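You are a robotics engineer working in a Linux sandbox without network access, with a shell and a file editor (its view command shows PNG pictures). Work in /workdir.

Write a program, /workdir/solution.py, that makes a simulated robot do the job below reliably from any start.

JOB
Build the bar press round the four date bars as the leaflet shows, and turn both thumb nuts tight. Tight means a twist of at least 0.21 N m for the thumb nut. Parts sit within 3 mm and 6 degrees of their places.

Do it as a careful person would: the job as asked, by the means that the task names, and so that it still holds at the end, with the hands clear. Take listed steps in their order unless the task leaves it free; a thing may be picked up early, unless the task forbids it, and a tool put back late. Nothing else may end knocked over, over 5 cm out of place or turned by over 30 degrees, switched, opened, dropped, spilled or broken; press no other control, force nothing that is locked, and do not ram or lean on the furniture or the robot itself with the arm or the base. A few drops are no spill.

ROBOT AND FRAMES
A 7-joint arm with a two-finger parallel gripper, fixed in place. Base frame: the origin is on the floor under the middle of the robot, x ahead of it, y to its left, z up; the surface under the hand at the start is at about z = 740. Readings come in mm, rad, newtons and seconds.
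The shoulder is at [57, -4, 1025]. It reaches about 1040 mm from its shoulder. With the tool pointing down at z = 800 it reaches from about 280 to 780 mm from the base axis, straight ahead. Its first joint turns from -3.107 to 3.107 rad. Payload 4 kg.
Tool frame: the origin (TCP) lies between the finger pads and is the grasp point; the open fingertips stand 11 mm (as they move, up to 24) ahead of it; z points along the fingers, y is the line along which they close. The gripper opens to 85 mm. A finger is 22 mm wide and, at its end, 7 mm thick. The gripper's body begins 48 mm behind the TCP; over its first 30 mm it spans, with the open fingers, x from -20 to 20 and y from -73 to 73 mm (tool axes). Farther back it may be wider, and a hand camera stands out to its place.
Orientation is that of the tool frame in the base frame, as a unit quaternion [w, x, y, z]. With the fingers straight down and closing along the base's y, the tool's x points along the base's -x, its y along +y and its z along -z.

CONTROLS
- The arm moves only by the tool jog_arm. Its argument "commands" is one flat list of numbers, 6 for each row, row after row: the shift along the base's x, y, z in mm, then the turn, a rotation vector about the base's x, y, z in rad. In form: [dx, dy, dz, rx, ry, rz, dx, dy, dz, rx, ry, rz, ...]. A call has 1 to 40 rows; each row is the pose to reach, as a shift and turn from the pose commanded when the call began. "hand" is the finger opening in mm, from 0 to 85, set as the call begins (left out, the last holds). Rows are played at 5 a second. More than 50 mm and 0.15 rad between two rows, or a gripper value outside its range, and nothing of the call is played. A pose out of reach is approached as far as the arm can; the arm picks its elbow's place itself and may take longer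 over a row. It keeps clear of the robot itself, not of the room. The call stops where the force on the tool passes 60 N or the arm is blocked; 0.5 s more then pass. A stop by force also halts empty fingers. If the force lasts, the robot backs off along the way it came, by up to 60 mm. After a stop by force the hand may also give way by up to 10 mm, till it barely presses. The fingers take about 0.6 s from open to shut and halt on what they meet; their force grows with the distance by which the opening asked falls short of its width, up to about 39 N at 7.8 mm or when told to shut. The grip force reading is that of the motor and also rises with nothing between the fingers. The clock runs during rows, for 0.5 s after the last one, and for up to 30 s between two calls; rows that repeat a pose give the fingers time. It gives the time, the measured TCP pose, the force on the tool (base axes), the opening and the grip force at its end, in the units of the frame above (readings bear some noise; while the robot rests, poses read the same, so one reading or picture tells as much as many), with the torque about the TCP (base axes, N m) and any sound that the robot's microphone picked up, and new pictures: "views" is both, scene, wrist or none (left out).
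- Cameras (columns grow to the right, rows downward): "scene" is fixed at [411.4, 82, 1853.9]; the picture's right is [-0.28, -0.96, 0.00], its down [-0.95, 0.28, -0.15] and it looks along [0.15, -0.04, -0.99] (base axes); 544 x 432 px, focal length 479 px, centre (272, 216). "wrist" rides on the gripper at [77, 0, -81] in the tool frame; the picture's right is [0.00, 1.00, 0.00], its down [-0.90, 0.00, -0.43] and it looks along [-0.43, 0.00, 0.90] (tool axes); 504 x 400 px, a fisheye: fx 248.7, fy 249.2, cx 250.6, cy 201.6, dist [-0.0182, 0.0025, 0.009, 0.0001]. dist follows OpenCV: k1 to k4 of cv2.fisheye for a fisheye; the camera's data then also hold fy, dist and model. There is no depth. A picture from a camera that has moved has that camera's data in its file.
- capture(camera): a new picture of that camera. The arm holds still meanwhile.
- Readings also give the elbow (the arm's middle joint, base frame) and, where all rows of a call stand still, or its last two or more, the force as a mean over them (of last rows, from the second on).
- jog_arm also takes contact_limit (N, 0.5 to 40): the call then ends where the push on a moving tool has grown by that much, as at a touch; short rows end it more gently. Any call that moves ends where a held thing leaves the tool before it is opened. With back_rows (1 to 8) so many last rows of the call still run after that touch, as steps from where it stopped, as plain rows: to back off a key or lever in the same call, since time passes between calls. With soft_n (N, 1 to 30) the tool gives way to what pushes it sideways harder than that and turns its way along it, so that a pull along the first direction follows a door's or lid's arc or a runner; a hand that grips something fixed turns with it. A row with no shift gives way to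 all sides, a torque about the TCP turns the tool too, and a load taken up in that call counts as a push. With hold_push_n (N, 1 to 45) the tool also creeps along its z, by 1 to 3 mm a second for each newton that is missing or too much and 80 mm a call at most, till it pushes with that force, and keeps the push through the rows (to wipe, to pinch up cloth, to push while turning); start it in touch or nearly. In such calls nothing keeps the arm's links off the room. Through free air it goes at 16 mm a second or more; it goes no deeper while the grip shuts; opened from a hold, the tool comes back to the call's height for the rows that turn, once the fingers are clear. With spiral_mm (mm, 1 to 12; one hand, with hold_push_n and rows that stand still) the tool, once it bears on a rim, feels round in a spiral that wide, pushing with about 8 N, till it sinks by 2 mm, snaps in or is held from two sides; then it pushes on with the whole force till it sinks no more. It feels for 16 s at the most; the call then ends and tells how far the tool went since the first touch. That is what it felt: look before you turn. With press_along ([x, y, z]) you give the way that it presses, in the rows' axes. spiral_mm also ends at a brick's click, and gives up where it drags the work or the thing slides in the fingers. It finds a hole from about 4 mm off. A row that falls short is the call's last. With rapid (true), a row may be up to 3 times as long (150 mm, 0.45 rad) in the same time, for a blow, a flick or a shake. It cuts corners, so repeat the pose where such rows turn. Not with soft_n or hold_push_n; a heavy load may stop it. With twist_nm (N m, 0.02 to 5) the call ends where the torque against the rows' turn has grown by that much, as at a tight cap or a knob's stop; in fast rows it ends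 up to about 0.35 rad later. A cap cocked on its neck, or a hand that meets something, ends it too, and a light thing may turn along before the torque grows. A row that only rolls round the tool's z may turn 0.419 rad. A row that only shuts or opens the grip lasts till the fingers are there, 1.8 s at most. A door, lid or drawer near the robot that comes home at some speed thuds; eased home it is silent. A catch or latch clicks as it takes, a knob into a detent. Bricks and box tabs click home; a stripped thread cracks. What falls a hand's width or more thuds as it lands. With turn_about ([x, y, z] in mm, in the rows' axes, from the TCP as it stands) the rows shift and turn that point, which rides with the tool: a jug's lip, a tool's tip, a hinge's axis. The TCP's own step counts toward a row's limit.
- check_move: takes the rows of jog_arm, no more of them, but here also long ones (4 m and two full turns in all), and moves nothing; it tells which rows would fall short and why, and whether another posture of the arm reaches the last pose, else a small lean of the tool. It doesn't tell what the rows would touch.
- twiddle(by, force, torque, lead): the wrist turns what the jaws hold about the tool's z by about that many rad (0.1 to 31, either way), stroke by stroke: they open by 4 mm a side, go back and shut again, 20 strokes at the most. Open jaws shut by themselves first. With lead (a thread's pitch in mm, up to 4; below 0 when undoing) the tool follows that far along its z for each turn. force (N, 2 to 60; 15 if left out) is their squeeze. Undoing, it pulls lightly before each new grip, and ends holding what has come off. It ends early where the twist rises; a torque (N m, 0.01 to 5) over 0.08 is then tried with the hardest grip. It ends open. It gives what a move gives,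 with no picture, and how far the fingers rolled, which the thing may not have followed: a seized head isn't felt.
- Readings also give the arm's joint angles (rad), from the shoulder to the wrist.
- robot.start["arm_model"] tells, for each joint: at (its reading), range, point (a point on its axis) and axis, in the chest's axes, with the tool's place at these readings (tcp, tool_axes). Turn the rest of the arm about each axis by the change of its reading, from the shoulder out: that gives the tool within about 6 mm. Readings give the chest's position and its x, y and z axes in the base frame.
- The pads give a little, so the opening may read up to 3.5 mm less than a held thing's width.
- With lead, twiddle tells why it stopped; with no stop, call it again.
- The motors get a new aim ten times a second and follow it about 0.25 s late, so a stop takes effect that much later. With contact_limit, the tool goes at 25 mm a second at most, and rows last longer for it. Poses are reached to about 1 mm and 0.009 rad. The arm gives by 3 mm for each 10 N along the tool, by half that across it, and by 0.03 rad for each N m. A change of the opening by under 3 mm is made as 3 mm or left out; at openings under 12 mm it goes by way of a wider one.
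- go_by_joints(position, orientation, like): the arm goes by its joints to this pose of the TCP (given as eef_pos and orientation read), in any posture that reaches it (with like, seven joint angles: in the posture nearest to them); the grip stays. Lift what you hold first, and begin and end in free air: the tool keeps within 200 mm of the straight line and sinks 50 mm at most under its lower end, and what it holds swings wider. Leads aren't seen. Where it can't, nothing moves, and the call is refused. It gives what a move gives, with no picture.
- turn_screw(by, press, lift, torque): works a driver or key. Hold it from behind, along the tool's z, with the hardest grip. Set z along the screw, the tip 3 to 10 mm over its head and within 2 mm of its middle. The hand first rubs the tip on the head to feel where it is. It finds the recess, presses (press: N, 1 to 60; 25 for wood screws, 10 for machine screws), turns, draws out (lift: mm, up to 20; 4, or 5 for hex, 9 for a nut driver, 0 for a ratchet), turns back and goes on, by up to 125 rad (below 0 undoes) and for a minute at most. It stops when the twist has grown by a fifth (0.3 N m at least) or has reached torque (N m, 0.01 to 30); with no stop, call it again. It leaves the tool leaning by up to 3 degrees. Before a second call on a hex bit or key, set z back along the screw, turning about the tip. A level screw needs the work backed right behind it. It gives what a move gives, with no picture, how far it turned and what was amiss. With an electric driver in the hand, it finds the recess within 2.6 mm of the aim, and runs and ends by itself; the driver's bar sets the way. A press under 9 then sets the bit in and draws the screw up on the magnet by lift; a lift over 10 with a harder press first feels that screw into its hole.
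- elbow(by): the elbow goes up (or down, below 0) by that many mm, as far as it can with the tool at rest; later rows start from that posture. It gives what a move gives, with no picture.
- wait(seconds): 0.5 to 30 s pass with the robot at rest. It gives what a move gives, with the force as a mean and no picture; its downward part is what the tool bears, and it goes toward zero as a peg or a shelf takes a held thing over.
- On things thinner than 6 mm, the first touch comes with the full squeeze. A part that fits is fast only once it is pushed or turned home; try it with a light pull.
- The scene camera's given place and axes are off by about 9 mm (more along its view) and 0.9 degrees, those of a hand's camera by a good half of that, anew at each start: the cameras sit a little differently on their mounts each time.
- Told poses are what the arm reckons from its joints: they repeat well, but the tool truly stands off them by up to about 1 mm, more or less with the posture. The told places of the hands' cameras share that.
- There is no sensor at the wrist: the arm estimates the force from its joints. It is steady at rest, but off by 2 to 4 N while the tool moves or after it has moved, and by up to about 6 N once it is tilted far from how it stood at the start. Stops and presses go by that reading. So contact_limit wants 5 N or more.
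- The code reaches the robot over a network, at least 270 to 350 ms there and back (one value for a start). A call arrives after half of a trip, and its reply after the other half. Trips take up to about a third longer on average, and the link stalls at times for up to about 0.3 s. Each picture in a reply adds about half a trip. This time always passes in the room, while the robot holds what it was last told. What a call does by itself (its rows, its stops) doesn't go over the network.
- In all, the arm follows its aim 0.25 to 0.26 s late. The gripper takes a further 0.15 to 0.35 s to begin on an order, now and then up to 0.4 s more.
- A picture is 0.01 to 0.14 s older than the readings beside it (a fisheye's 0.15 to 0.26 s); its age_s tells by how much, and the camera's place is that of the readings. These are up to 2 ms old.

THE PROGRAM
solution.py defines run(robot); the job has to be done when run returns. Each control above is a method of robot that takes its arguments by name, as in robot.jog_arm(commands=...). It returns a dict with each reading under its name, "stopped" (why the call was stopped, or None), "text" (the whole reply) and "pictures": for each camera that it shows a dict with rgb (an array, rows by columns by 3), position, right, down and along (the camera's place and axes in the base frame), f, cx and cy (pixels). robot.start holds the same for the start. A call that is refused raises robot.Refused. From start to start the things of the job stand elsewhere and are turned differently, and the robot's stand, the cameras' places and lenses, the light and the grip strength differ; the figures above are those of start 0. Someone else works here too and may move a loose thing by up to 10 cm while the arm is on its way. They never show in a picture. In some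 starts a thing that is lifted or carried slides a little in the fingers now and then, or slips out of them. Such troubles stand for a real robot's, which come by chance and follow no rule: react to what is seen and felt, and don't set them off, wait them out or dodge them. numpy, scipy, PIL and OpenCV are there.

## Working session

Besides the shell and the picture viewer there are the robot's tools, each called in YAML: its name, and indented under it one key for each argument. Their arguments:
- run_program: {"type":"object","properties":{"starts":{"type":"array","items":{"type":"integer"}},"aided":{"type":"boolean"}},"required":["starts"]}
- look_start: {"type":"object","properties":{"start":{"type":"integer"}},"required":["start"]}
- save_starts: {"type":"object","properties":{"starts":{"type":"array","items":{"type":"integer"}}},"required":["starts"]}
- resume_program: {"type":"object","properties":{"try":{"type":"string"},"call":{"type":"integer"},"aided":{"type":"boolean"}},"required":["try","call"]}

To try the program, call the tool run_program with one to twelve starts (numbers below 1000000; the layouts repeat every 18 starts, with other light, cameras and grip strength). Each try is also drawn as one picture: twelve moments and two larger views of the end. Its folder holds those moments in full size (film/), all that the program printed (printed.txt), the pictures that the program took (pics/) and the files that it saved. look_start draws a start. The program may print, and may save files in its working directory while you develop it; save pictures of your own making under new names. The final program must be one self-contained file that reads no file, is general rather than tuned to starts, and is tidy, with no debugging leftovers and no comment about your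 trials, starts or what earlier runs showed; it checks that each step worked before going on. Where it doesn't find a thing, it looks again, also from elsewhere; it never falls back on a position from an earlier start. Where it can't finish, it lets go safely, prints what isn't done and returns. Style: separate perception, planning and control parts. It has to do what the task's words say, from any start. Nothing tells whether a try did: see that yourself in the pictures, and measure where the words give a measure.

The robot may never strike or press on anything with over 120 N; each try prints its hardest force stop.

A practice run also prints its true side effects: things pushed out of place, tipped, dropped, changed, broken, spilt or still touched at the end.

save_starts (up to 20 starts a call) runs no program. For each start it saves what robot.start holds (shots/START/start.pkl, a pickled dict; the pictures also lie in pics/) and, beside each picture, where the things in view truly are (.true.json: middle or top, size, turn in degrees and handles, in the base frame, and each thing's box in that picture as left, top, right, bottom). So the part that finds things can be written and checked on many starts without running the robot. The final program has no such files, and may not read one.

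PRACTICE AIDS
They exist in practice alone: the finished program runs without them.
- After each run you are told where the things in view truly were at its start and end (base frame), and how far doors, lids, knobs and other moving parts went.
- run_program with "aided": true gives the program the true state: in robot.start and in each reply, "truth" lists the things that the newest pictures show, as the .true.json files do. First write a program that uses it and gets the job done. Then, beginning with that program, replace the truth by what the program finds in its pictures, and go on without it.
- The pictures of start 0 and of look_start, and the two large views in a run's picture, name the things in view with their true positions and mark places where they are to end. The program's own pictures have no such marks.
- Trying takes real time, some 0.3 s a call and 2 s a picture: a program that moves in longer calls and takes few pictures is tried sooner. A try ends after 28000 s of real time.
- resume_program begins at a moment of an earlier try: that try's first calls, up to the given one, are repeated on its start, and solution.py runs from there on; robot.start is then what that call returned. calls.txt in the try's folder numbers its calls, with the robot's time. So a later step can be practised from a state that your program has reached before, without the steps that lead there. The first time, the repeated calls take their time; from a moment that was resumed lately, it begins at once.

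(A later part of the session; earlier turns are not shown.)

```bash
cd /workdir; cat src/60_job.py
```

```text
# ======================================================================================================
# Control: the job
# ======================================================================================================

ATTEMPTS = 8
THREAD_PITCH = 1.25
NUT_TRAVEL = 8.1  # from where the thread takes to just above the spacer
TIGHT = 0.32  # N m; well over the twist that is asked for


class Unfinished(Exception):
    """The job can't be taken any further."""


def search_pattern(step):
    """Offsets in ever wider rings round a guess."""
    return [np.zeros(3)] + [ring * step * out for ring in (1, 2, 3) for out in circle(6 * ring, 0.5 * ring)]


class Builder:
    def __init__(self, robot):
        self.arm = Arm(robot)
        self.scene = None
        self.setbacks = 0  # since the last part went in
        self.held = None  # the part in the hand
        self.pick = None  # the pick that took it
        self.grip = None  # its place in the tool's frame, as last measured

    # Looking

    def survey(self, again):
        options = {} if self.held else {"hand": 85}
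        return [self.arm.look_from(tool, **options) for tool in survey_poses(self.arm.camera, again)]

    def get_bearings(self):
        """Finds the table, the base and the parts, and the camera's true place on the hand."""
        camera = self.arm.camera
        for again in range(4):
            views = self.survey(again)
            camera.balance(views)
            self.scene = scene = find_scene(views)
            if scene is None:
                continue
            round_base = [self.arm.look_from(tool) for tool in calibration_poses(camera, scene.base)]
            scene.base = calibrate(camera, scene.base, round_base + nearest_views(views, scene.base, 3))
            if scene.base.score > 0.5:
                scene.mats = [fit([mat], views, spread_of(4, 0.1, 0, 2))[0] for mat in scene.mats]
                scene.find_loose(views)
                return
            camera.mount = camera.told_mount
        raise Unfinished("the base wasn't found")

    def take_stock(self):
        """Looks the whole table over again."""
        for again in range(3):
            views = self.survey(self.setbacks + again)
            if self.scene.find_press(views):
                if not self.held:
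                    base = self.scene.base
                    yaw = min(heading(base.place[:3, 1]) + np.array([0, np.pi]),
                              key=lambda yaw: abs(wrap(yaw - middle_yaw(base.centre))))
                    self.count_in(self.next_shape(), within_reach(tool_pose(base.centre, yaw)))
                    self.scene.find_loose(views, self.next_shape())
                    self.arm.skyline = self.scene.skyline
                return
        raise Unfinished("the press wasn't found again")

    def study(self, part):
        """Looks at a loose part from both sides and fits it anew."""
        arm, scene = self.arm, self.scene
        along = part.place[:3, 0] if abs(part.place[2, 0]) < 0.7 else part.place[:3, 2]
        yaw = heading(along) if part.shape.turns <= 2 else middle_yaw(part.centre)
        yaw = min((yaw, yaw + np.pi), key=lambda yaw: abs(wrap(yaw - middle_yaw(part.centre))))
        room, views = Room(scene), []
        for side in (-1, 1):
            poses = [within_reach(arm.above(tool_pose(part.centre, yaw) @ pose((-15, side * by, 0))))
                     for by in (60, 30, 0, -25)]
            clear = [tool for tool in poses if room.crowding(apply(tool, hand_points(60))) < 5]
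            views.append(arm.look_from((clear or poses[2:])[0], hand=60))
        self.update(part, scene.settle(part, views, 4, self.others(part), toppled=True))
        return views

    def others(self, part):
        return [thing for thing in self.scene.things if thing is not part]

    @staticmethod
    def update(part, fitted):
        if fitted.score < FOUND:
            raise Trouble(f"the {part.shape.name} isn't where it was")
        part.place, part.score = fitted.place, fitted.score

    # Taking and putting down

    def plan(self, part):
        pick = plan_pick(self.scene, part)
        if pick is None:
            raise Trouble(f"there is no way to take the {part.shape.name}")
        return pick

    def take(self, part):
        """Looks at the part, takes it and lifts it."""
        arm = self.arm
        views = self.study(part)
        for _ in range(3):
            pick = self.plan(part)
            back = (part.top + 10 - apply(pick.tool, Z * finger_reach(pick.opening))[2]) / -pick.tool[2, 2]
            before = pick.tool @ pose(-Z * min(back, 50))
            arm.travel(before, hand=pick.opening)
            if not arm.feel(before, 8, 8, look=True):
                raise Trouble(f"something is in the way above the {part.shape.name}")
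            planned = Thing(part.shape, part.place)
            self.update(part, self.scene.settle(part, views + [arm.view()], 2, self.others(part)))
            if fit([part], [arm.view()], spread_of(1, 1, 1, 1), self.others(part))[0].score < FOUND:
                raise Trouble(f"the {part.shape.name} was moved")
            shift, turn = misfit(part, planned.place)
            if shift < 3 and turn < 5 * DEG:
                break
        change = closest_equal(part, planned.place) @ inverse(planned.place)
        if not arm.feel(change @ pick.tool, 3, 6) and arm.error(change @ pick.tool) > 4:
            arm.move(before)
            raise Trouble(f"the fingers didn't get round the {part.shape.name}")
        arm.set_hand(pick.handling.shut)
        self.scene.loose.remove(part)
        arm.skyline = self.scene.skyline
        off = inverse(arm.tool) @ change @ pick.tool
        pick.grip = pose(off[:3, 3] * (1, 0, 1), rotation_vector(off) * Y) @ pick.grip
        self.held, self.pick, self.grip = part, pick, pick.grip
        arm.load = apply(pick.grip, part.shape.skin)
        self.check_hold()
        arm.move(shifted(arm.tool, 20 * Z), 5)
        self.check_hold()
        arm.rise()
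        self.check_hold()

    def holds_something(self):
        return self.arm.gap > self.pick.handling.shut + (0.5 if self.pick.handling.squeeze else 1.5)

    def check_hold(self):
        if not (self.holds_something() and -3.5 < self.arm.gap - self.pick.handling.width < 3):
            raise Trouble(f"the {self.held.shape.name} isn't held as it should be (opening {self.arm.gap:.1f} mm)")

    def refit_hold(self, view):
        """Fits the held part in the view. Tells whether it shows there, and whether it has slid in the fingers."""
        fitted, slid = fit_held(self.held.shape, self.pick.grip, view, self.scene.press)
        if fitted.score < 0.3:
            return False, False
        self.grip = inverse(view.tool) @ fitted.place
        self.held.place, self.arm.load = fitted.place, apply(self.grip, self.held.shape.skin)
        if slid:
            self.pick.grip = self.grip
        return True, slid

    def measure_hold(self, view):
        """Makes sure that the part is still held, and how. Tells whether it has slid in the fingers."""
        self.check_hold()
        shows, slid = self.refit_hold(view)
        if not shows:
            raise Trouble(f"the {self.held.shape.name} doesn't show in the hand")
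        return slid

    def forget_hold(self):
        self.held, self.arm.load = None, np.zeros((0, 3))

    def let_go(self):
        """Opens the hand and draws it back."""
        arm, part = self.arm, self.held
        arm.set_hand(release_opening(self.pick.handling))
        part.place = arm.tool @ self.grip
        self.forget_hold()
        if tilt(arm.tool @ DOWN) > 30 * DEG:
            arm.move(arm.tool @ pose(-45 * Z), 8)
        arm.skyline = max(arm.skyline, part.top)
        arm.rise()

    def put_aside(self):
        """Puts the held part down on a free place, as near to upright as the hold allows."""
        arm, scene, part, handling = self.arm, self.scene, self.held, self.pick.handling
        up = Z if self.pick.up is None else self.pick.up
        place = spare_place(scene, part.shape, self.grip, handling.width, up)
        if place is None:
            raise Unfinished(f"there is no room to put the {part.shape.name} down")
        self.refit_hold(arm.look_from(place @ inverse(self.grip)))
        if self.holds_something() and arm.feel(shifted(place, 10 * Z) @ inverse(self.grip), 8, 8, look=True):
            self.refit_hold(arm.view())
            if arm.feel(shifted(place, 3 * Z) @ inverse(self.grip), 3, 8):
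                arm.feel(shifted(arm.tool, -Z * (2 if handling.squeeze else 8)), 0.5, 5)
        if not self.holds_something():
            raise Trouble(f"the {part.shape.name} has left the hand")
        self.let_go()
        scene.loose.append(right_way_up(scene.rested(part)))

    def free_hand(self):
        if self.held and self.holds_something():
            self.put_aside()
        self.forget_hold()

    def withdraw(self):
        """Leaves the hand empty and clear of everything."""
        try:
            self.free_hand()
        except (Trouble, Unfinished):
            if self.holds_something():
                self.arm.feel(shifted(self.arm.tool, -Z * (apply(self.arm.tool, self.arm.load)[:, 2].min() - TABLE_Z)), 5)
                self.let_go()
        self.arm.rise()

    # Building

    def over_seat(self):
        """Brings the held part above its seat and looks at both. Gives the seat, in the base's frame, and the drop."""
        arm, scene, shape = self.arm, self.scene, self.held.shape
        for _ in range(4):
            _, seat, drop = best_seat(Room(scene), shape, self.grip, free_seats(scene, shape))
            if seat is None or (shape is NUT and (tilt(self.grip @ DOWN) > 4 * DEG or abs(self.grip[0, 3]) > 2.5)):
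                break
            before = scene.base.place
            view = arm.look_from(seat @ inverse(self.grip))
            slid = self.measure_hold(view)
            if not scene.follow_press([view], spread_of(3, 0.3, 0.1, 1.5), [self.held]):
                self.take_stock()
            elif misfit(scene.base, before)[0] < 8 and not slid:
                return inverse(before) @ seat, drop
        return None, None

    def tool_for(self, seat, height, offset=(0, 0, 0)):
        """The tool's pose that holds the part at this height over the seat."""
        return shifted(self.scene.base.place @ seat, offset + Z * height) @ inverse(self.grip)

    def height_over(self, seat):
        return (inverse(self.scene.base.place @ seat) @ self.arm.tool @ self.grip)[2, 3]

    def aim(self, seat, offset):
        """Measures the held part against the press from a little above the rim, and brings it down to the rim.

        The joints have some play, so every step goes downward.
        """
        arm, rim = self.arm, self.pick.handling.rim
        for _ in range(3):
            arm.feel(self.tool_for(seat, rim + 12), 8, 8, look=True)
            view = arm.view()
            slid = self.measure_hold(view)
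            if not self.scene.follow_press([view], spread_of(1.5, 0.3, 0.1, 0.7), [self.held]):
                raise Trouble("the press was moved")
            if not slid:
                break
        arm.feel(self.tool_for(seat, rim + 3, offset), 3, 8)

    def insert(self, seat, drop):
        """Lowers the held part into its seat, trying round about where it catches on the rim."""
        arm, shape, rim = self.arm, self.held.shape, self.pick.handling.rim
        for offset in [np.zeros(3)] + search_pattern(0.8)[:5]:
            self.aim(seat, offset)
            entered = arm.feel(self.tool_for(seat, max(drop, rim - 6), offset), 1, 8)
            if not entered and shape in (SPACER, BEAM):
                arm.jog([[0] * 6] * 2, hold_push_n=8, spiral_mm=3)
                entered = self.height_over(seat) < rim - 3.5
            if entered and not (shape.turns <= 2 and self.measure_hold(arm.view())):
                arm.feel(shifted(arm.tool, -Z * (self.height_over(seat) - (drop or -4))), 1.5, 8)
                if self.height_over(seat) < max(drop + 2.5, min(rim - 8, 8)):
                    return
            arm.move(shifted(arm.tool, Z * (rim + 20 - self.height_over(seat))), 5)
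        raise Trouble(f"the {shape.name} doesn't go in")

    def count_in(self, shape, tool):
        """Looks at the free seats for this kind of part from above, and counts what sits there to the press."""
        scene, before = self.scene, len(self.scene.built)
        views = [self.arm.look_from(tool) for tool in pair_of_poses(tool)]
        guesses = [Thing(shape, seat) for seat in free_seats(scene, shape)]
        scene.follow_press(views, spread_of(1.5, 0.3, 0.1, 0.7), guesses)
        for seat in free_seats(scene, shape):
            part = scene.seated(shape, seat, views)
            if part is not None:
                scene.built.append(part)
        return len(scene.built) > before

    def build_in(self, shape):
        """Takes one part of this kind and builds it in, or sets it up so that it can be."""
        parts = sorted((thing for thing in self.scene.loose if thing.shape is shape),
                       key=lambda thing: np.linalg.norm(thing.centre - SHOULDER) + 500 * tilt(thing.place))
        if not parts:
            raise Trouble(f"no {shape.name} is to be seen")
        self.take(parts[self.setbacks // 2 % len(parts)])
        seat, drop = self.over_seat() if self.pick.up is None else (None, None)
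        if seat is None:
            return self.put_aside()
        if shape is NUT:
            self.start_nut(seat)
        else:
            self.insert(seat, drop)
            self.let_go()
        if not self.count_in(shape, self.arm.tool):
            raise Trouble(f"the {shape.name} doesn't sit in its place")

    def pull_base_near(self):
        """Draws the base closer by its near stud if the far one is out of reach."""
        arm, scene = self.arm, self.scene
        pull = pull_needed(scene)
        if not pull.any():
            return
        stud = min((apply(scene.base.place, (x, 0, STUD_TOP - 22)) for x in (-STUD_X, STUD_X)),
                   key=lambda point: np.linalg.norm(point - SHOULDER))
        tool = tool_pose(stud, heading(pull) + np.pi / 2)
        if scene.follow_press([arm.look_from(tool, hand=40)], spread_of(3, 0.3, 0.1, 1.5)) and arm.feel(tool, 5):
            arm.set_hand(0)
            arm.move(shifted(arm.tool, pull), 2)
            arm.set_hand(40)
            scene.move_press(shifted(scene.base.place, pull))
        arm.rise(look=True)
        if not scene.follow_press([arm.view()], spread_of(4, 0.3, 0.1, 3)):
            self.take_stock()

    # The nuts

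    def touch_down(self, seat, offset):
        """Lowers the held nut onto its stud. Gives the height at which it touches."""
        self.arm.feel(self.tool_for(seat, self.pick.handling.rim - 6, offset), 0.5, 6)
        return self.arm.tool[2, 3]

    def start_nut(self, seat):
        """Sets the held nut on its stud and runs it down till it nearly bears."""
        arm, rim = self.arm, self.pick.handling.rim
        beside = 2.5 * arm.tool[:3, 1]
        self.aim(seat, beside)
        stud_top = self.touch_down(seat, beside)
        for offset in search_pattern(0.8)[:4]:
            arm.move(self.tool_for(seat, rim + 15), 5)
            self.aim(seat, offset)
            if self.touch_down(seat, offset) > stud_top - 1.3:
                arm.jog([[0] * 6] * 2, hold_push_n=8, spiral_mm=2)
                arm.jog([[0] * 6] * 4, hold_push_n=2)
            if arm.tool[2, 3] < stud_top - 1.3:
                break
        else:
            raise Trouble("the nut doesn't go onto the stud")
        self.forget_hold()
        self.run_down(NUT_TRAVEL)

    def run_down(self, way):
        """Turns the nut between the fingers down by this many mm, or till it is tight. Tells whether it is."""
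        arm, left, tight = self.arm, way / THREAD_PITCH * 2 * np.pi, False
        while left > 0.5 and not tight:
            reply = arm.twiddle(by=min(left, 31), lead=THREAD_PITCH, torque=TIGHT)
            left -= max(reply["fingers rolled"], 1)
            tight = reply["stopped"]
        arm.rise()
        return tight

    def tighten(self):
        """Turns the two nuts down in turn, a little at a time, so that the beam stays level."""
        arm, scene = self.arm, self.scene
        nuts = [thing for thing in scene.built if thing.shape is NUT]
        tight = 0
        for nut in 8 * nuts:
            yaw = middle_yaw(nut.centre)
            views = [arm.look_from(tool, hand=42) for tool in pair_of_poses(arm.above(tool_pose(nut.centre, yaw)))[::-1]]
            if not scene.follow_press(views, spread_of(3, 0.3, 0.1, 1.5)):
                self.take_stock()
                continue
            nut.place = fit([nut], views, spread_of(0.3, 3, 0.1, 0), scene.press)[0].place
            arm.feel(tool_pose(nut.place[:3, 3] + Z * (HANDLING[NUT].tip + finger_reach(29)), yaw), 4, 8)
            tight = tight + 1 if self.run_down(0.5) else 0
            if tight == 4:
                return True
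        raise Unfinished("the nuts aren't tight")

    # The whole job

    def missing(self):
        """The kinds of the parts that aren't built in yet, in the leaflet's order."""
        built = [thing.shape for thing in self.scene.built] if self.scene else []
        return [shape for shape, count in PARTS.items() for _ in range(count - built.count(shape))]

    def next_shape(self):
        return next(iter(self.missing()), None)

    def step(self, upset):
        """Takes the job one step further. Tells whether that was the last."""
        if upset:
            self.free_hand()
            self.take_stock()
        if not self.missing():
            return self.tighten()
        self.build_in(self.next_shape())
        return False

    def build(self):
        self.arm.unfold()
        self.get_bearings()
        self.pull_base_near()
        done = upset = False
        while not done:
            if self.setbacks >= ATTEMPTS:
                raise Unfinished("too many attempts have failed")
            before = len(self.missing())
            try:
                done, upset = self.step(upset), False
            except Trouble as trouble:
                print(f"{trouble}; looking again")
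                upset = True
            self.setbacks = 0 if len(self.missing()) < before else self.setbacks + 1


def run(robot):
    builder = Builder(robot)
    try:
        builder.build()
        print("The press is built and both nuts are tight.")
    except (Unfinished, Trouble, robot.Refused) as reason:
        left = ", ".join(shape.name for shape in builder.missing()) or "nothing"
        print(f"Not finished: {reason}. The nuts aren't tight. Not built in: {left}.")
    builder.withdraw()
```

```bash
cd /workdir; cat src/40_plan.py
```

```text
# ======================================================================================================
# Planning
# ======================================================================================================

DOWN = pose(turn=Y * np.pi)
SHOULDER = np.array([60.0, 0.0, 1025.0])
WRIST_LENGTH = 310.0
UPPER_ARM, FOREARM = 420.0, 314.0
EASY_REACH, FULL_REACH = 712.0, 724.0  # from the shoulder to the wrist
HEADROOM = 14.0  # between the highest thing and the travelling hand or its load
WIDEST = 80.0  # that the fingers can take
LEAFLET_SLOPE = 60 * DEG


@dataclass
class Handling:
    """How a kind of part is held and put in."""
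    width: float  # between the pads
    tip: float  # the fingertips' height over its foot
    offsets: tuple  # where along it the fingers may take it
    rim: float  # the height over its seat at which it enters
    squeeze: float = 0.0  # by how much soft food is squeezed; hard parts get the full grip

    @property
    def shut(self):
        return self.width - self.squeeze if self.squeeze else 0.0


HANDLING = {
    WALL: Handling(16, 4, (0, 17.5, -17.5, 35, -35), 15),
    PLATE: Handling(4, 12.5, (0, 6, -6, 12, -12, 22, -22), 28),
    BAR: Handling(27, 8, (0, 6, -6, 12, -12, 18, -18), 32, squeeze=2.7),
    BLOCK: Handling(18, 14.5, (0, 8, -8), 12),
    BEAM: Handling(28, 2.5, (0, 20, -20, 35, -35), 37),
    SPACER: Handling(22, 2, (0,), 23),
    NUT: Handling(29, 4.7, (0,), 11),
}
FLOOR = BASE_TOP + 0.7
SEAT_HEIGHTS = {WALL: FLOOR, PLATE: FLOOR, BAR: FLOOR, BLOCK: FLOOR + 20, BEAM: FLOOR + 54, SPACER: FLOOR + 68,
                NUT: FLOOR + 80.3}


def all_seats(scene, shape):
    """The places of this kind of part in the press; plates and cells go by the walls as they stand."""
    base, height = scene.base.place, SEAT_HEIGHTS[shape]
    if shape is WALL:
        return [base @ pose((0, -PIN_Y, height)), base @ pose((0, PIN_Y, height), Z * np.pi)]
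    if shape is BEAM:
        return [base @ pose(Z * height)]
    if shape in (SPACER, NUT):
        return [base @ pose((x, 0, height)) for x in (-STUD_X, STUD_X)]
    right, left = sorted((inverse(base) @ wall.place for wall in scene.built if wall.shape is WALL),
                         key=lambda wall: wall[1, 3])
    seats = []
    for x in GROOVES if shape is PLATE else CELLS:
        one, two = apply(right, (x, 8, 28)), apply(left, (-x, 8, 28))
        seats.append(base @ pose((*(one + two)[:2] / 2, height), Z * heading(two - one)))
    return seats


def free_seats(scene, shape):
    taken = [thing.place[:2, 3] for thing in scene.built if thing.shape is shape]
    return [seat for seat in all_seats(scene, shape) if all(np.linalg.norm(seat[:2, 3] - t) > 12 for t in taken)]


def lean_and_yaw(tool):
    """Splits the tool's turn into a yaw of the tool pointing down and a lean that follows it."""
    lean = turn_between(-Z, tool[:3, 2])
    return lean, heading((pose(turn=-lean) @ tool @ DOWN)[:3, 0])


def tool_pose(position, yaw, lean=(0, 0, 0)):
    return pose(position, lean) @ pose(turn=Z * yaw) @ DOWN


def middle_yaw(position):
    """The yaw at which the last joint stands in the middle of its range."""
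    return np.pi + heading(position - SHOULDER)


def wrist_offset(tool):
    return apply(tool, -WRIST_LENGTH * Z) - SHOULDER


def within_reach(tool):
    """The pose, leaning as far as it must for the arm to reach it with ease."""
    while np.linalg.norm(wrist_offset(tool)) > EASY_REACH and tool[2, 2] < -0.5:
        axis = unit(np.cross(tool[:3, 2], wrist_offset(tool)))
        tool = nudged(tool, pose(tool[:3, 3]), np.array([0, 0, 0, *axis * 0.01]))
    return tool


def wrist_angles(tool):
    """The angles of the last three joints with the elbow straight up, in degrees."""
    wrist = wrist_offset(tool)
    reach = np.linalg.norm(wrist)
    bent = np.arccos(np.clip((reach ** 2 + FOREARM ** 2 - UPPER_ARM ** 2) / (2 * reach * FOREARM), -1, 1))
    forearm = pose(turn=Z * heading(wrist)) @ pose(turn=Y * (np.arccos(wrist[2] / reach) + bent))
    turn = (inverse(forearm) @ tool)[:3, :3]
    return np.array([heading(turn[:, 2]), np.arccos(np.clip(turn[2, 2], -1, 1)), heading(turn[2])]) / DEG


def posture_cost(tool):
    wrist = wrist_offset(tool)
    swivel, bend, turn = 0, 0, abs(wrap(lean_and_yaw(tool)[1] - middle_yaw(tool[:3, 3]))) / DEG
    if tilt(tool @ DOWN) > 30 * DEG:
        swivel, bend, turn = np.abs(wrist_angles(tool))
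    if np.linalg.norm(wrist) > FULL_REACH or np.hypot(*wrist[:2]) < 240 or swivel > 90 or bend > 108 or turn > 155:
        return np.inf
    strain = 0.3 * max(0, np.linalg.norm(wrist) - EASY_REACH) + 0.1 * max(0, swivel - 60)
    return strain + 0.01 * turn + 0.1 * max(0, turn - 115)


@functools.lru_cache(maxsize=None)
def hand_points(gap):
    spacings = [10] + 2 * [4, 6, 8, 8] + [20, 12]
    return np.vstack([solid.surface(spacing) for solid, spacing in zip(gripper(gap) + WRIST, spacings)])


class Room:
    """What the hand has to keep clear of."""

    def __init__(self, scene, without=None):
        self.scene = scene
        supports = scene.mats + scene.racks
        self.solids = [(solid, 2.0 if thing in supports else 5.0)
                       for thing in scene.things if thing is not without for solid in thing.solids()]
        self.middles = np.array([solid.place[:3, 3] for solid, _ in self.solids])
        self.radii = np.array([np.linalg.norm(solid.half) for solid, _ in self.solids])
        sideways = [thing.centre[1] for thing in scene.things]
        self.right = min(scene.low[1] - 35, min(sideways) - 110)
        self.left = max(scene.high[1] + 35, max(sideways) + 110)

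    def crowding(self, points):
        """0 if the points are well clear, more the tighter it gets, and infinite where they touch."""
        height = points[:, 2] - TABLE_Z
        leaflet = height * np.cos(LEAFLET_SLOPE) - (points[:, 0] - self.scene.high[0] + 10) * np.sin(LEAFLET_SLOPE)
        gaps = [(height.min(), 2.0), (leaflet.min(), 8.0),
                (min(points[:, 1].min() - self.right, self.left - points[:, 1].max()), 8.0)]
        points = points[height < STUD_TOP + 15]
        if len(points):
            outside = np.maximum(0, np.maximum(points.min(0) - self.middles, self.middles - points.max(0)))
            near = np.flatnonzero(np.linalg.norm(outside, axis=1) < self.radii + 5)
            gaps += [(self.solids[k][0].distance(points).min(), self.solids[k][1]) for k in near]
        if min(gap for gap, _ in gaps) < 0.8:
            return np.inf
        return sum(0.5 * max(0, wanted - gap) ** 2 for gap, wanted in gaps)

    def cost(self, tool, gap, way=Z):
        """How hard it is for the hand to stand there with this opening, coming from that way."""
        cost = posture_cost(tool)
        for back in (0, 20) if np.isfinite(cost) else ():
            cost += self.crowding(apply(shifted(tool, back * way), hand_points(round(gap))))
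        return cost


@dataclass
class Pick:
    tool: np.ndarray
    opening: float
    grip: np.ndarray  # the part's place in the tool's frame once it is held
    handling: Handling
    cost: float
    up: np.ndarray = None  # if the part is only taken to be put down again: which of its axes is to point up then


def release_opening(handling):
    return min(85, max(handling.width + 6, 13))


def best_seat(room, shape, grip, seats):
    """The cost and the place of the seat that is best reached with this grip. Soft food is let go above it."""
    handling = HANDLING[shape]
    options = [(np.inf, None, None)]
    goals = [(seat, goal) for seat in seats for goal in shape.equals(seat)]
    for seat, goal in sorted(goals, key=lambda pair: posture_cost(pair[1] @ inverse(grip)))[:8]:
        for more in (0, 2, 4) if shape is BAR else (0,):
            drop = handling.rim - handling.tip + 2.5 + more if shape is BAR else 0
            tool = shifted(goal, drop * Z) @ inverse(grip)
            cost = room.cost(tool, release_opening(handling)) + 2 * more
            cost += posture_cost(shifted(tool, Z * (handling.rim + 5 - drop))) + 0.2 * tilt(tool @ DOWN) / DEG
            options.append((cost, goal, drop))
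    return min(options, key=lambda option: option[0])


def grasps(shape):
    """The tool's poses in the part's frame that hold it, each with a cost, cheapest first."""
    handling = HANDLING[shape]
    pitches = (0, 8, -8, 16, -16, 24, -24) if shape.turns <= 2 else (0, 10, -10)
    options = []
    for yaw, offset, pitch, higher in itertools.product(np.arange(max(2, shape.turns)) * 2 * np.pi / max(2, shape.turns),
                                                        handling.offsets, pitches, (0, 2, 4, 7)):
        tip = pose((offset, 0, handling.tip + higher), Z * yaw) @ pose(turn=Y * pitch * DEG) @ DOWN
        cost = 0.3 * abs(offset) + abs(pitch) * (3 if shape.turns > 2 else 0.25) + 1.5 * higher
        options.append((cost, tip @ pose(-Z * finger_reach(handling.width))))
    return sorted(options, key=lambda option: option[0])


def best_approach(room, tool, handling, rolls):
    """The cost, pose and opening for taking hold there. Rolled fingers set the part straight as they shut."""
    pads = tool @ pose(Z * (finger_reach(handling.width) - 6))
    best = (np.inf, None, None)
    for roll, spare in itertools.product(rolls, (18, 12, 8)):
        rolled = nudged(tool, pads, np.array([0, 0, 0, roll * DEG, 0, 0]))
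        opening = min(85, handling.width + spare + abs(roll) / 3)
        cost = 0.7 * abs(roll) + 0.04 * (18 - spare) ** 2 + 0.1 * tilt(rolled @ DOWN) / DEG
        if cost + posture_cost(rolled) < best[0]:
            way = -rolled[:3, 2]
            cost += room.cost(rolled, opening, way)
            cost += room.crowding(apply(rolled, hand_points(round(handling.width + 2))))
            best = min(best, (cost, rolled, opening), key=lambda option: option[0])
    return best


def plan_upright_pick(scene, part, seats):
    """The best way to take an upright part so that it can go into one of the seats, or None."""
    room, handling, best = Room(scene, part), HANDLING[part.shape], None
    for cost, grasp in grasps(part.shape):
        if best and cost > best.cost - 0.5:
            break
        taking, tool, opening = best_approach(room, part.place @ grasp, handling, (0, 5, -5, 10, -10, 15, -15, 20, -20))
        cost += taking
        if np.isfinite(cost):
            cost += best_seat(room, part.shape, inverse(grasp), seats)[0]
        if cost < (best.cost if best else np.inf):
            best = Pick(tool, opening, inverse(grasp), handling, cost)
    return best


def turns_needed(shape, up):
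    """How often a part that lies with this axis of its own upward has yet to be taken and turned by a quarter.

    A hand can only turn a part about the line along which it closes, so long parts go by way of standing on end.
    """
    axis = np.argmax(np.abs(up))
    if axis == 2:
        return 2 if shape in ONE_WAY_UP and up[2] < 0 else 0
    return 2 if shape.size[0] > WIDEST and axis == 1 or shape is BLOCK and axis == 0 else 1


def pinched(shape, tip):
    """What lies between the pads with the fingertips there, in the part's frame: its area and its ends along y."""
    pads = apply(tip, np.stack(np.meshgrid(np.arange(-10.5, 11), 0, np.arange(-29.5, 0)), -1).reshape(-1, 3))
    axis, inside, ends = tip[:3, 1], False, [np.inf, -np.inf]
    for solid in shape.solids:
        middle, half = (solid.place[:3, 3] - tip[:3, 3]) @ axis, abs(solid.half @ axis)
        touched = solid.distance(pads + middle * axis) < 0
        if touched.any():
            inside, ends = inside | touched, [min(ends[0], middle - half), max(ends[1], middle + half)]
    return np.sum(inside), ends


def any_grasps(part):
    """The ways to pinch a part however it lies: each with a cost, the width, and the tool's pose in the part's frame."""
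    shape, up = part.shape, part.place[2, :3]
    level = unit(np.cross(up, Z) + 1e-6 * X)
    axes = [X, Y, Z] if shape.turns <= 2 else [level] if abs(up[2]) < 0.98 else circle(8)[:4]
    for axis in [axis for axis in axes if abs(axis @ up) < 0.77]:
        rise = unit(up - axis * (axis @ up))
        floor = (shape.skin @ rise).min() + 1
        offsets = (0,) if shape.turns > 2 or abs(axis[0]) > 0.5 else (0, 0.2, -0.2, 0.35, -0.35)
        for pitch, offset, deep, higher in itertools.product((0, 20, -20, 35, -35, 45, -45, 55, -55), offsets,
                                                             (7, 3, -1), (0, 4, 9, 15)):
            along = -pose(turn=axis * pitch * DEG)[:3, :3] @ rise
            tip = shape.centre + offset * shape.size[0] * X + deep * along
            tip = tip + rise * (higher + max(0, floor + 11 * abs(np.sin(pitch * DEG)) - tip @ rise))
            tip = pose(tip, np.column_stack([np.cross(axis, along), axis, along]))
            area, (one, other) = pinched(shape, tip)
            if area >= 5 and other - one <= WIDEST:
                cost = 40 / np.sqrt(area) + 0.2 * abs(offset) * shape.size[0] + 0.3 * higher
                grasp = tip @ pose((0, (one + other) / 2, -finger_reach(other - one)))
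                yield cost, other - one, grasp
                yield cost, other - one, grasp @ pose(turn=Z * np.pi)


def laid_down(shape, grip, width, up):
    """The place on z = 0 of the held part with this axis upward; it lies higher where the hand is in the way."""
    place = shape.resting(turn_between(up, Z) if up[2] > -0.5 else X * np.pi)
    drop = max(0, 1.5 - apply(place @ inverse(grip), hand_points(round(width)))[:, 2].min())
    return shifted(place, drop * Z), drop


def plan_turn_over(scene, part):
    """The way to take a part that can't be built in as it lies which leaves it best off when put down, or None."""
    room, shape, options = Room(scene, part), part.shape, []
    for cost, width, grasp in any_grasps(part):
        across = Z if abs(grasp[2, 1]) < 0.5 else X
        for up in [side * axis for side in (1, -1) for axis in (across, np.cross(across, grasp[:3, 1]))]:
            lean = np.arccos(np.clip(-up @ grasp[:3, 2], -1, 1)) / DEG
            if lean < 58:
                options.append((cost + 0.15 * lean + 60 * turns_needed(shape, up), width, grasp, up))
    best = None
    for cost, width, grasp, up in sorted(options, key=lambda option: option[0]):
        if best and cost > best.cost - 2:
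            break
        handling = Handling(width, 0, (0,), 0, HANDLING[shape].squeeze)
        taking, tool, opening = best_approach(room, part.place @ grasp, handling, (0,))
        if np.isfinite(taking):
            place, drop = laid_down(shape, inverse(grasp), width, up)
            palm = apply(grasp, hand_points(round(opening)))
            clear = min(solid.distance(palm).min() for solid in shape.solids) > 2
            if clear and drop <= (0 if abs(up[0]) > 0.5 else 5) and (not best or cost + taking + 2 * drop < best.cost):
                best = Pick(tool, opening, inverse(grasp), handling, cost + taking + 2 * drop, up)
    return best


def plan_pick(scene, part):
    """The best way to take the part: if it can be, so that it goes straight into the press. Or None."""
    upright = tilt(part.place) < 35 * DEG
    return upright and plan_upright_pick(scene, part, free_seats(scene, part.shape)) or plan_turn_over(scene, part)


def spare_places(scene, shape, grip, width, up):
    """The free and flat places on which the held part can be put down with this axis upward, handiest first."""
    room, rest = Room(scene), laid_down(shape, grip, width, up)[0]
    outline = apply(rest, shape.skin[::3]) * (1, 1, 0)
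    outline = outline + (25 if abs(up[0]) > 0.5 else 12) * unit(outline)
    grid = np.meshgrid(*[np.arange(low + 50, high - 40, 20) for low, high in zip(scene.low, scene.high)], 0)
    options = []
    for spot, yaw in itertools.product(np.stack(grid, -1).reshape(-1, 3), np.arange(12) * np.pi / 6):
        place = pose(spot, Z * yaw)
        points = apply(place, outline)
        edge = min((points[:, :2] - scene.low).min(), (scene.high - points[:, :2]).min())
        cost = posture_cost(shifted(place, Z * TABLE_Z) @ rest @ inverse(grip))
        cost += 0.03 * abs(np.linalg.norm((spot - SHOULDER)[:2]) - 470) + 0.1 * max(0, 70 - edge)
        if edge > 10 and np.isfinite(cost):
            options.append((cost, place, points))
    for _, place, points in sorted(options, key=lambda option: option[0]):
        ground = scene.ground(points, scene.mats + scene.racks + [scene.base])
        if np.ptp(ground) < 1 and ground[0] < TABLE_Z + MAT.size[2] + 1 and room.crowding(points + Z * (ground[0] + 9)) < 1:
            place = shifted(place, Z * ground[0]) @ rest
            tool = place @ inverse(grip)
            if room.cost(tool, min(85, width + 18), -tool[:3, 2]) + posture_cost(raised(tool, load=apply(grip, shape.skin))) < 15:
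                yield place


def spare_place(scene, shape, grip, width, up):
    """A place to put the held part down, if possible one from which it can be taken a step further. Or None."""
    places = list(itertools.islice(spare_places(scene, shape, grip, width, up), 0, 60, 5))
    for place in places:
        pick = plan_pick(scene, right_way_up(Thing(shape, place)))
        if pick and (pick.up is None or turns_needed(shape, pick.up) < turns_needed(shape, up)):
            return place
    return places[0] if places else None


def raised(tool, skyline=TABLE_Z + STUD_TOP, load=np.zeros((0, 3))):
    """The pose, as high as it must be for the hand and these points of its load to pass over the skyline."""
    lowest = apply(tool, np.vstack([load, hand_points(40)]))[:, 2].min()
    return shifted(tool, Z * max(0, skyline + HEADROOM - lowest))


def camera_at(camera, position, yaw, pitch=0.0):
    """The tool's pose that puts the camera there; the pitch swings its view from the fingers outward."""
    tool = tool_pose((0, 0, 0), yaw) @ pose(turn=Y * pitch)
    for _ in range(3):
        tool = within_reach(shifted(tool, position - apply(tool, camera.mount[:3, 3])))
    return tool


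def survey_poses(camera, again):
    """Views that together show the table; they differ each time that it is looked over again."""
    shift = 35 * np.array([np.sin(2.1 * again), np.sin(1.3 * again)])
    spots = [(490, 120), (490, 380), (690, 360), (720, 120), (720, -120), (690, -340), (490, -340), (490, -120)]
    return [camera_at(camera, np.array([*(spot + shift), TABLE_Z + 320 - 30 * (again % 2)]), np.pi) for spot in spots]


def calibration_poses(camera, base):
    """Views of the base from all round, with the tool leaning this way and that."""
    top = apply(base.place, Z * BASE_TOP)
    poses = []
    for yaw, pitch, height in ((-130, 22, 230), (-70, -8, 215), (-40, 28, 200), (0, 5, 260), (40, 28, 200),
                               (70, -8, 215), (130, 22, 230)):
        yaw = middle_yaw(top) + yaw * DEG
        sight = (tool_pose((0, 0, 0), yaw) @ pose(turn=Y * (pitch + 14) * DEG) @ camera.mount)[:3, 2]
        tool = camera_at(camera, top + sight * height / sight[2], yaw, pitch * DEG)
        poses.append(within_reach(raised(tool)))
    return poses


def pair_of_poses(tool):
    """This pose and one that looks at the same spot from more straight above."""
    return tool, within_reach(shifted(tool, -60 * unit(tool[:3, 0] * (1, 1, 0))))


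def pull_needed(scene):
    """The shift of the base that brings its far stud within the reach of a hand that points straight down."""
    studs = [tool_pose(seat[:3, 3] + Z * (HANDLING[NUT].rim + 35), 0) for seat in all_seats(scene, NUT)]
    far = max((wrist_offset(tool) for tool in studs), key=np.linalg.norm)
    if np.linalg.norm(far) < FULL_REACH - 2:
        return np.zeros(3)
    return -unit(far * (1, 1, 0)) * min(40, np.linalg.norm(far) - EASY_REACH)
```

```bash
cd /workdir; cat src/32_find.py
```

```text
# ======================================================================================================
# Perception: finding things
# ======================================================================================================

FOUND = 0.4  # the least score of a thing that is really there


class Chart:
    """A rectangle of the table as seen from straight above, put together from views."""
    CELL = 1.5

    def __init__(self, views, low, high, earlier=None):
        self.views = views
        self.earlier = earlier and Chart(earlier, low, high)  # outlines that these views show too hardly count
        self.grid = np.stack(np.meshgrid(*[np.arange(a, b, self.CELL) for a, b in zip(low, high)], indexing="ij"), -1)
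        self.levels = {}
        self.seen = None

    def tone(self, height):
        """The tones of what lies at this height; the nearer a view, the more it counts."""
        if height not in self.levels:
            points = np.dstack([self.grid, np.full(self.grid.shape[:2], height)])
            total, weights = 0, 1e-9
            for view in self.views:
                pixels = view.pixels(points)
                clear = np.minimum(view.margin(pixels), view.camera.lens["cy"] + 32 - pixels[..., 1])
                weight = ramp(clear, 0, 15) * (300 / np.linalg.norm(points - view.eye[:3, 3], axis=-1)) ** 12
                total = total + weight[..., None] * (tones(view.at(pixels)) - view.wood())
                weights = weights + weight[..., None]
            self.levels[height] = (total / weights).astype(np.float32)
            self.seen = weights[..., 0] > 1e-6
        return self.levels[height]

    def outlines(self, colour, height, directions):
        """For each direction: where a face of this colour has an edge that looks out that way."""
        def slide(layer, by):
            matrix = np.array([[1, 0, -by[1] / self.CELL], [0, 1, -by[0] / self.CELL]])
            return cv2.warpAffine(layer, matrix, layer.shape[1::-1], borderMode=cv2.BORDER_REPLICATE)

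        tone = self.tone(height)
        like = likeness(colour, tone).astype(np.float32)
        maps = []
        for out in directions:
            step = slide(tone, 1.5 * out) - slide(tone, -1.5 * out)
            side = np.cross(Z, out)
            clear = edge_strength(step) * (1 - 0.7 * edge_strength((slide(tone, side) - slide(tone, -side)) / 2))
            maps.append(cv2.dilate(clear * (0.15 + 0.85 * slide(like, -2 * out)) * (1 - 0.35 * slide(like, 3 * out)),
                                   np.ones((3, 3), np.uint8)))
        if self.earlier:
            maps = [np.maximum(new - old, 0.2 * new) for new, old in zip(maps, self.earlier.outlines(colour, height, directions))]
        return maps

    def guesses(self, shape, rest, count):
        """Up to count likely places of a shape that lies so, best first."""
        edges = shape.edges.moved(rest)
        edges = edges[(edges.first[:, 2] > 0.9) | (edges.second[:, 2] > 0.9)]
        if shape is BASE:
            edges = edges[edges.points[:, 2] < rest[2, 3] + BASE_TOP + 1]
        lengthwise = np.abs(edges.along[:, 0]) > 0.7
        groups = [np.flatnonzero(lengthwise == flag) for flag in (True, False)]
        edges = edges[np.concatenate([group[np.linspace(0, len(group) - 1, 32).astype(int)] for group in groups])]
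        heights = np.round(edges.points[:, 2] / 2) * 2
        facing = heading((edges.first + edges.second).T)
        pad = int(shape.span / 2 / self.CELL) + 2
        maps = {height: [np.pad(layer, pad) for layer in self.outlines(shape.colour, height, circle(16))]
                for height in set(heights)}
        rows, columns = self.grid.shape[:2]
        best, angles = np.zeros((2, rows, columns), np.float32)
        turns = 2 if rest[2, 2] < 0.5 else max(shape.turns, 2)
        for angle in np.arange(0, 2 * np.pi / turns, max(5 / shape.size[0], 2 * DEG)):
            cells = np.round(apply(pose(turn=Z * angle), edges.points) / self.CELL).astype(int) + pad
            ways = np.round((facing + angle) * 8 / np.pi).astype(int) % 16
            sums = np.zeros((2, rows, columns), np.float32)
            for k, (row, column, _) in enumerate(cells):
                sums[k // 32] += maps[heights[k]][ways[k]][row:row + rows, column:column + columns]
            score = np.sqrt(sums[0] * sums[1]) / 32  # neither sides nor ends count for much alone
            angles[score > best] = angle
            best = np.maximum(best, score)
        apart = 2 * int(max(shape.size[1] / 2, 8) / self.CELL) + 1
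        peaks = np.argwhere((best == cv2.dilate(best, np.ones((apart, apart), np.uint8))) & (best > 0.15))
        peaks = sorted(map(tuple, peaks), key=lambda peak: -best[peak])[:count]
        return [Thing(shape, pose((*self.grid[peak], 0), Z * angles[peak]) @ rest, best[peak]) for peak in peaks]


def overlap(one, other):
    """Whether two things would take up the same room."""
    if np.linalg.norm(one.centre - other.centre) > (one.shape.span + other.shape.span) / 2:
        return False
    for a, b in ((one, other), (other, one)):
        core = apply(a.place, a.shape.skin * 0.8 + a.shape.centre * 0.2)
        if np.any([solid.distance(core) < 0 for solid in b.solids(1.0)], axis=0).mean() > 0.1:
            return True
    return False


def alike(one, other):
    """Whether two things of a kind lie along the same line and overlap, as seen from above."""
    way, along = (one.centre - other.centre) * (1, 1, 0), one.place[:3, 0]
    if one.shape.turns > 2:
        return np.linalg.norm(way) < 10
    return (abs(along @ other.place[:3, 0]) > 0.97 and abs(way @ along) < one.shape.size[0] / 2
            and np.linalg.norm(np.cross(way, along)) < 12)


def closest_equal(thing, place):
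    """Of the places in which the thing looks as it does, the one that is turned least from this place."""
    if thing.shape.turns > 2:
        middle = pose(thing.centre, turn_between(place[:3, 2], thing.place[:3, 2])) @ pose(turn=place[:3, :3])
        return middle @ pose(-thing.shape.centre)
    return max(thing.shape.equals(thing.place), key=lambda equal: equal[:3, 0] @ place[:3, 0])


def misfit(thing, place):
    """How far the thing is from the place: the shift of its middle, and its turn."""
    turn = rotation_vector(inverse(place) @ closest_equal(thing, place))
    return np.linalg.norm(thing.centre - apply(place, thing.shape.centre)), np.linalg.norm(turn)


def right_way_up(thing):
    """The same thing with its z axis up, if it looks the same either way."""
    if thing.shape in ONE_WAY_UP or thing.place[2, 2] > -0.5:
        return thing
    return replace(thing, place=thing.place @ pose(2 * thing.shape.centre, Y * np.pi))


def tumbled(thing, steps):
    """The thing rolled about its length in so many steps to a full turn, as far as that changes its looks."""
    shape, middle = thing.shape, thing.place @ pose(thing.shape.centre)
    rolls = np.arange(steps if shape in ONE_WAY_UP + (WALL,) else steps // 2) * 2 * np.pi / steps
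    axes = circle(8)[:4] if shape.turns > 2 else [X]
    turns = [roll * axis for roll in rolls for axis in (axes if abs(np.sin(roll)) > 0.1 else [X])]
    return [Thing(shape, middle @ pose(turn=turn) @ pose(-shape.centre)) for turn in turns]


def nearest_views(views, thing, count):
    def cost(view):
        pixel = view.pixels(thing.centre)
        hidden = view.margin(pixel) < 10 or pixel[1] > view.camera.lens["cy"] + 40
        return np.linalg.norm(view.eye[:3, 3] - thing.centre) + 1000 * hidden

    return sorted(views, key=cost)[:count]


def speckled(view, thing):
    """Whether the thing's middle shows the speckles of a date bar."""
    grid = np.stack(np.meshgrid(np.arange(-28, 29, 2.0), np.arange(-6, 7, 2.0)), -1)
    points = apply(thing.place, np.dstack([grid, np.full(grid.shape[:2], thing.shape.centre[2])]))
    bright = tones(view.at(view.pixels(points + 5 * Z)))[..., 0]
    return np.median(np.abs(bright[:, 2:] - bright[:, :-2])) > 0.045


def speckle_height(views, seat, x):
    """The height over the seat at which two views show the same speckles round x, or None if they show none."""
    heights = np.arange(8, 56, 0.5)
    patch = np.stack(np.meshgrid(x + np.arange(-12, 12.1), np.arange(-7, 7.1), 0), -1).reshape(-1, 3)
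    points = apply(seat, patch + heights[:, None, None] * Z)
    one, two = [tones(view.at(view.pixels(points))) - view.wood() for view in views]
    brown = likeness("brown", one).mean(1)
    one, two = [unit(tone[..., 0] - tone[..., 0].mean(1, keepdims=True)) for tone in (one, two)]
    match = (one * two).sum(1) * (brown > 0.3)
    return heights[match.argmax()] if match.max() > 0.7 else None


def longest_run(flags):
    """The first and last index of the longest run of true flags."""
    labels, _ = ndimage.label(flags)
    run = np.flatnonzero(labels == np.argmax(np.bincount(labels[labels > 0], minlength=2)))
    return run[[0, -1]]


def free_table(chart, covers):
    """The corners of the table's rectangle in front of the leaflet; the covers are things that lie on it."""
    table = likeness("wood", chart.tone(TABLE_Z)) > 0.5
    points = np.dstack([chart.grid, np.full(table.shape, TABLE_Z + 4)]).reshape(-1, 3)
    covered = np.any([thing.solids(12)[0].distance(points) < 0 for thing in covers], axis=0).reshape(table.shape)
    table = ndimage.maximum_filter((table & chart.seen) | covered, 5)
    right, left = longest_run(table[covered.any(1)].mean(0) > 0.5)
    near, far = longest_run(table[:, right:left].mean(1) > 0.8)
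    return chart.grid[near, right] + 3, chart.grid[far, left] - 3


@dataclass
class Scene:
    """What is known of the table."""
    low: np.ndarray  # corners of the free table top
    high: np.ndarray
    mats: list
    base: Thing
    racks: list = field(default_factory=list)
    built: list = field(default_factory=list)
    loose: list = field(default_factory=list)
    first_views: list = field(default_factory=list)  # of the table before anything was touched
    first_loose: list = field(default_factory=list)

    @property
    def press(self):
        return [self.base] + self.built

    @property
    def things(self):
        return self.mats + self.racks + self.press + self.loose

    @property
    def skyline(self):
        return max(thing.top for thing in self.things)

    def rack_slots(self):
        return [rack.place @ pose(X * x, Z * np.pi / 2) for rack in self.racks for x in RACK_SLOTS]

    def in_rack(self, thing):
        return thing.shape is PLATE and tilt(thing.place) < 30 * DEG and any(
            np.linalg.norm(thing.centre[:2] - slot[:2, 3]) < 10 for slot in self.rack_slots())

    def ground(self, points, supports):
        """The height of the table or of the supports under the points."""
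        heights = np.full(len(points), TABLE_Z)
        for solid in [thing.solids()[0] for thing in supports]:
            over = solid.distance(points * (1, 1, 0) + Z * solid.place[2, 3]) < 0
            heights[over] = np.maximum(heights[over], solid.place[2, 3] + solid.half[2])
        return heights

    def rested(self, thing):
        """The thing let down onto its lowest face, till its middle can sink no more."""
        up = thing.place[2, :3]
        axis = np.eye(3)[np.argmax(np.abs(up))]
        upright = pose(turn=turn_between(thing.place[:3, :3] @ axis * np.sign(up @ axis), Z)) @ thing.place
        place = shifted(thing.shape.resting(upright[:3, :3]), thing.centre * (1, 1, 0))
        points = apply(place, thing.shape.skin)
        points = points[points[:, 2] < 6]
        heights = self.ground(points, self.mats + [self.base] + ([] if self.in_rack(thing) else self.racks))
        rows = np.column_stack([np.ones(len(points)), points[:, :2] - thing.centre[:2]])
        height, along_x, along_y = linprog([1, 0, 0], -rows, points[:, 2] - heights,
                                           bounds=[(None, None), (-0.5, 0.5), (-0.5, 0.5)]).x
        lean = turn_between(Z, unit(np.array([-along_x, -along_y, 1])))
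        return Thing(thing.shape, nudged(place, pose(thing.centre * (1, 1, 0)), np.array([0, 0, height, *lean])))

    def settle(self, guess, views, shift, others, toppled=False):
        """Fits a loose part. It is taken to rest upright on what is under it unless the pictures speak against that."""
        def merit(thing):
            return thing.score - 0.05 * (tilt(thing.place) > 50 * DEG)

        starts = tumbled(guess, 4) if toppled else [guess]
        if guess.shape is WALL and not toppled:
            starts += tumbled(guess, 2)[1:]
        starts = [self.rested(start) for start in starts]
        free = max([fit([start], views, spread_of(shift, 4, 7, 5), others)[0] for start in [guess] + starts], key=merit)
        rest = max([fit([start], views, spread_of(shift, 0.3, 0.1, 4), others)[0]
                    for start in starts + [self.rested(free)]], key=merit)
        return right_way_up(rest if merit(rest) > merit(free) - 0.05 else free)

    def may_be(self, guess, views):
        """Whether the guess lies on the table, and has speckles just if it is a date bar."""
        on_table = np.all((guess.centre[:2] > self.low - 10) & (guess.centre[:2] < self.high + 10))
        return on_table and (guess.shape.colour != "brown"
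                             or speckled(nearest_views(views, guess, 1)[0], guess) == (guess.shape is BAR))

    def upright_parts(self, shape, count, chart, views):
        guesses = chart.guesses(shape, pose(Z * (TABLE_Z + MAT.size[2])), count + 8)
        if shape is PLATE:
            guesses += [Thing(PLATE, slot) for slot in self.rack_slots()]
        guesses += [thing for thing in self.loose if thing.shape is shape and tilt(thing.place) > 20 * DEG]
        return [self.settle(guess, nearest_views(views, guess, 3), 4, self.racks + self.press, shape.colour == "brown")
                for guess in guesses if self.may_be(guess, views)]

    def fallen_parts(self, shape, views):
        """What may be parts of this kind that lie anyhow, on the table or on other things."""
        chart = Chart(views, self.low - 30, self.high + 30, self.first_views)
        guesses, apart, found = [], [], []
        for height, rest in itertools.product((4, 18, 36), tumbled(Thing(shape, pose()), 4)[:4]):
            guesses += chart.guesses(shape, shifted(shape.resting(rest.place[:3, :3]), Z * (TABLE_Z + height)), 6)
        for guess in sorted(guesses, key=lambda guess: -guess.score):
            taken = [thing for thing in self.built if thing.shape is shape] + apart
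            if self.may_be(guess, views) and not any(alike(guess, other) for other in taken):
                apart.append(guess)
        for guess in apart[:6]:
            near, others = nearest_views(views, guess, 3), self.racks + self.press
            fits = [fit([start], near, spread_of(5, 8, 10, 5), others)[0] for start in tumbled(guess, 8)]
            found.append(self.settle(max(fits, key=lambda thing: thing.score), near, 2, others))
        return [thing for thing in found if self.supported(thing) and self.credit(thing) > 0.25]

    def supported(self, thing):
        """Whether the thing touches something, and doesn't reach into the table."""
        points = apply(thing.place, thing.shape.skin)
        gaps = [solid.distance(points).min() for other in self.things for solid in other.solids()]
        return points[:, 2].min() > TABLE_Z - 4 and min(*gaps, points[:, 2].min() - TABLE_Z) < 4

    def credit(self, thing):
        """How sure the thing is, less what the first views showed of its edges when no such thing lay there."""
        sure = np.sqrt(thing.score * thing.across)
        if not self.first_views or any(old.shape is thing.shape and max(misfit(thing, old.place) / np.array([5, 0.2])) < 1
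                                       for old in self.first_loose):
            return sure + 0.2 * self.in_rack(thing)
        earlier = fit([thing], nearest_views(self.first_views, thing, 3), spread_of(0.3, 0.3, 0.2, 0.2))[0]
        return sure - 0.5 * np.sqrt(earlier.score * earlier.across)

    def find_loose(self, views, dropped=None):
        """Finds the rack and all parts that are not built in yet; one of the dropped kind may lie anyhow."""
        chart = Chart(views, self.low - 30, self.high + 30)
        self.racks = [fit([rack], nearest_views(views, rack, 3), spread_of(4, 0.3, 0, 3))[0]
                      for rack in chart.guesses(RACK, pose(Z * (TABLE_Z + MAT.size[2])), 1)]
        missing = {shape: count - sum(thing.shape is shape for thing in self.built) for shape, count in PARTS.items()}
        found = [thing for shape, count in missing.items() if count for thing in self.upright_parts(shape, count, chart, views)]
        found += self.fallen_parts(dropped, views) if dropped else []
        self.loose = []
        for thing in sorted([thing for thing in found if thing.score > FOUND], key=self.credit, reverse=True):
            if missing[thing.shape] and not any(overlap(thing, other) for other in self.built + self.loose):
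                self.loose.append(thing)
                missing[thing.shape] -= 1
        if not self.first_views:
            self.first_views, self.first_loose = views, [replace(thing) for thing in self.loose]

    def follow_press(self, views, spread, others=()):
        """Fits the press, as far as it is built, to the views. Tells whether it is there."""
        self.move_press(pose((*self.base.place[:2, 3], TABLE_Z), Z * heading(self.base.place[:3, 0])))
        fitted = fit(self.press, views, spread, self.loose + list(others))
        if joint_score(fitted) < FOUND - 0.05:
            return False
        self.move_press(fitted[0].place)
        return True

    def seated(self, shape, seat, views):
        """The part that two views show sitting in this seat, or None."""
        guess = Thing(shape, seat)
        if shape is BAR:  # its edges lie in the shade of its cell
            heights = [speckle_height(views, seat, x) for x in (-18, 18)]
            return guess if all(height and abs(height - BAR.size[2]) < 3.5 for height in heights) else None
        seated = fit([guess], views, spread_of(0.7, 4 if shape is NUT else 0.3, 0.3, 0.7), self.press)[0]
        free = fit([guess], views, spread_of(2, 5, 5, 3), self.press)[0]
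        shift, turn = misfit(free, seat)
        askew = free.score > seated.score + 0.1 and (shift > 3 or turn > 5 * DEG)
        return None if askew or seated.score < FOUND else seated

    def move_press(self, place):
        for thing in self.built:
            thing.place = place @ inverse(self.base.place) @ thing.place
        self.base.place = place

    def find_press(self, views):
        """Finds the press again, wherever it stands. Tells whether it did."""
        chart = Chart(views, self.low, self.high)
        fits = []
        for guess in chart.guesses(BASE, pose(Z * TABLE_Z), 5):
            place = max(BASE.equals(guess.place), key=lambda place: place[:3, 0] @ self.base.place[:3, 0])
            press = [Thing(thing.shape, place @ inverse(self.base.place) @ thing.place) for thing in self.press]
            fits.append(fit(press, nearest_views(views, guess, 4), spread_of(5, 0.3, 0, 3)))
        fits.append(fit(self.press, nearest_views(views, self.base, 4), spread_of(5, 0.3, 0, 3)))
        best = max(fits, key=joint_score)
        if joint_score(best) < FOUND - 0.05:
            return False
        self.move_press(best[0].place)
        return True


def find_scene(views):
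    """The table with its mats and the base, or None."""
    chart = Chart(views, (250, -800), (950, 800))
    mats = chart.guesses(MAT, pose(Z * TABLE_Z), 2)
    bases = chart.guesses(BASE, pose(Z * TABLE_Z), 1)
    if len(mats) < 2 or not bases or bases[0].score < 0.6:
        return None
    return Scene(*free_table(chart, mats + bases), mats, bases[0])


def fit_held(shape, grip, view, others):
    """Fits a held part; grip is its place in the tool's frame. Gives the part and whether it has slid in the pads."""
    guess, pads = Thing(shape, view.tool @ grip), view.tool @ pose(Z * 16)
    still, slid = [fit([guess], [view], np.array([x, 0.3, z, 0.5 * DEG, pitch * DEG, 0.4 * DEG]), others, pads)[0]
                   for x, z, pitch in ((0.7, 0.5, 0.4), (2.5, 5, 5))]
    has_slid = (slid.score - still.score) * still.seen > 3.5 and slid.score > 1.08 * still.score
    return (slid if has_slid else still), has_slid
```

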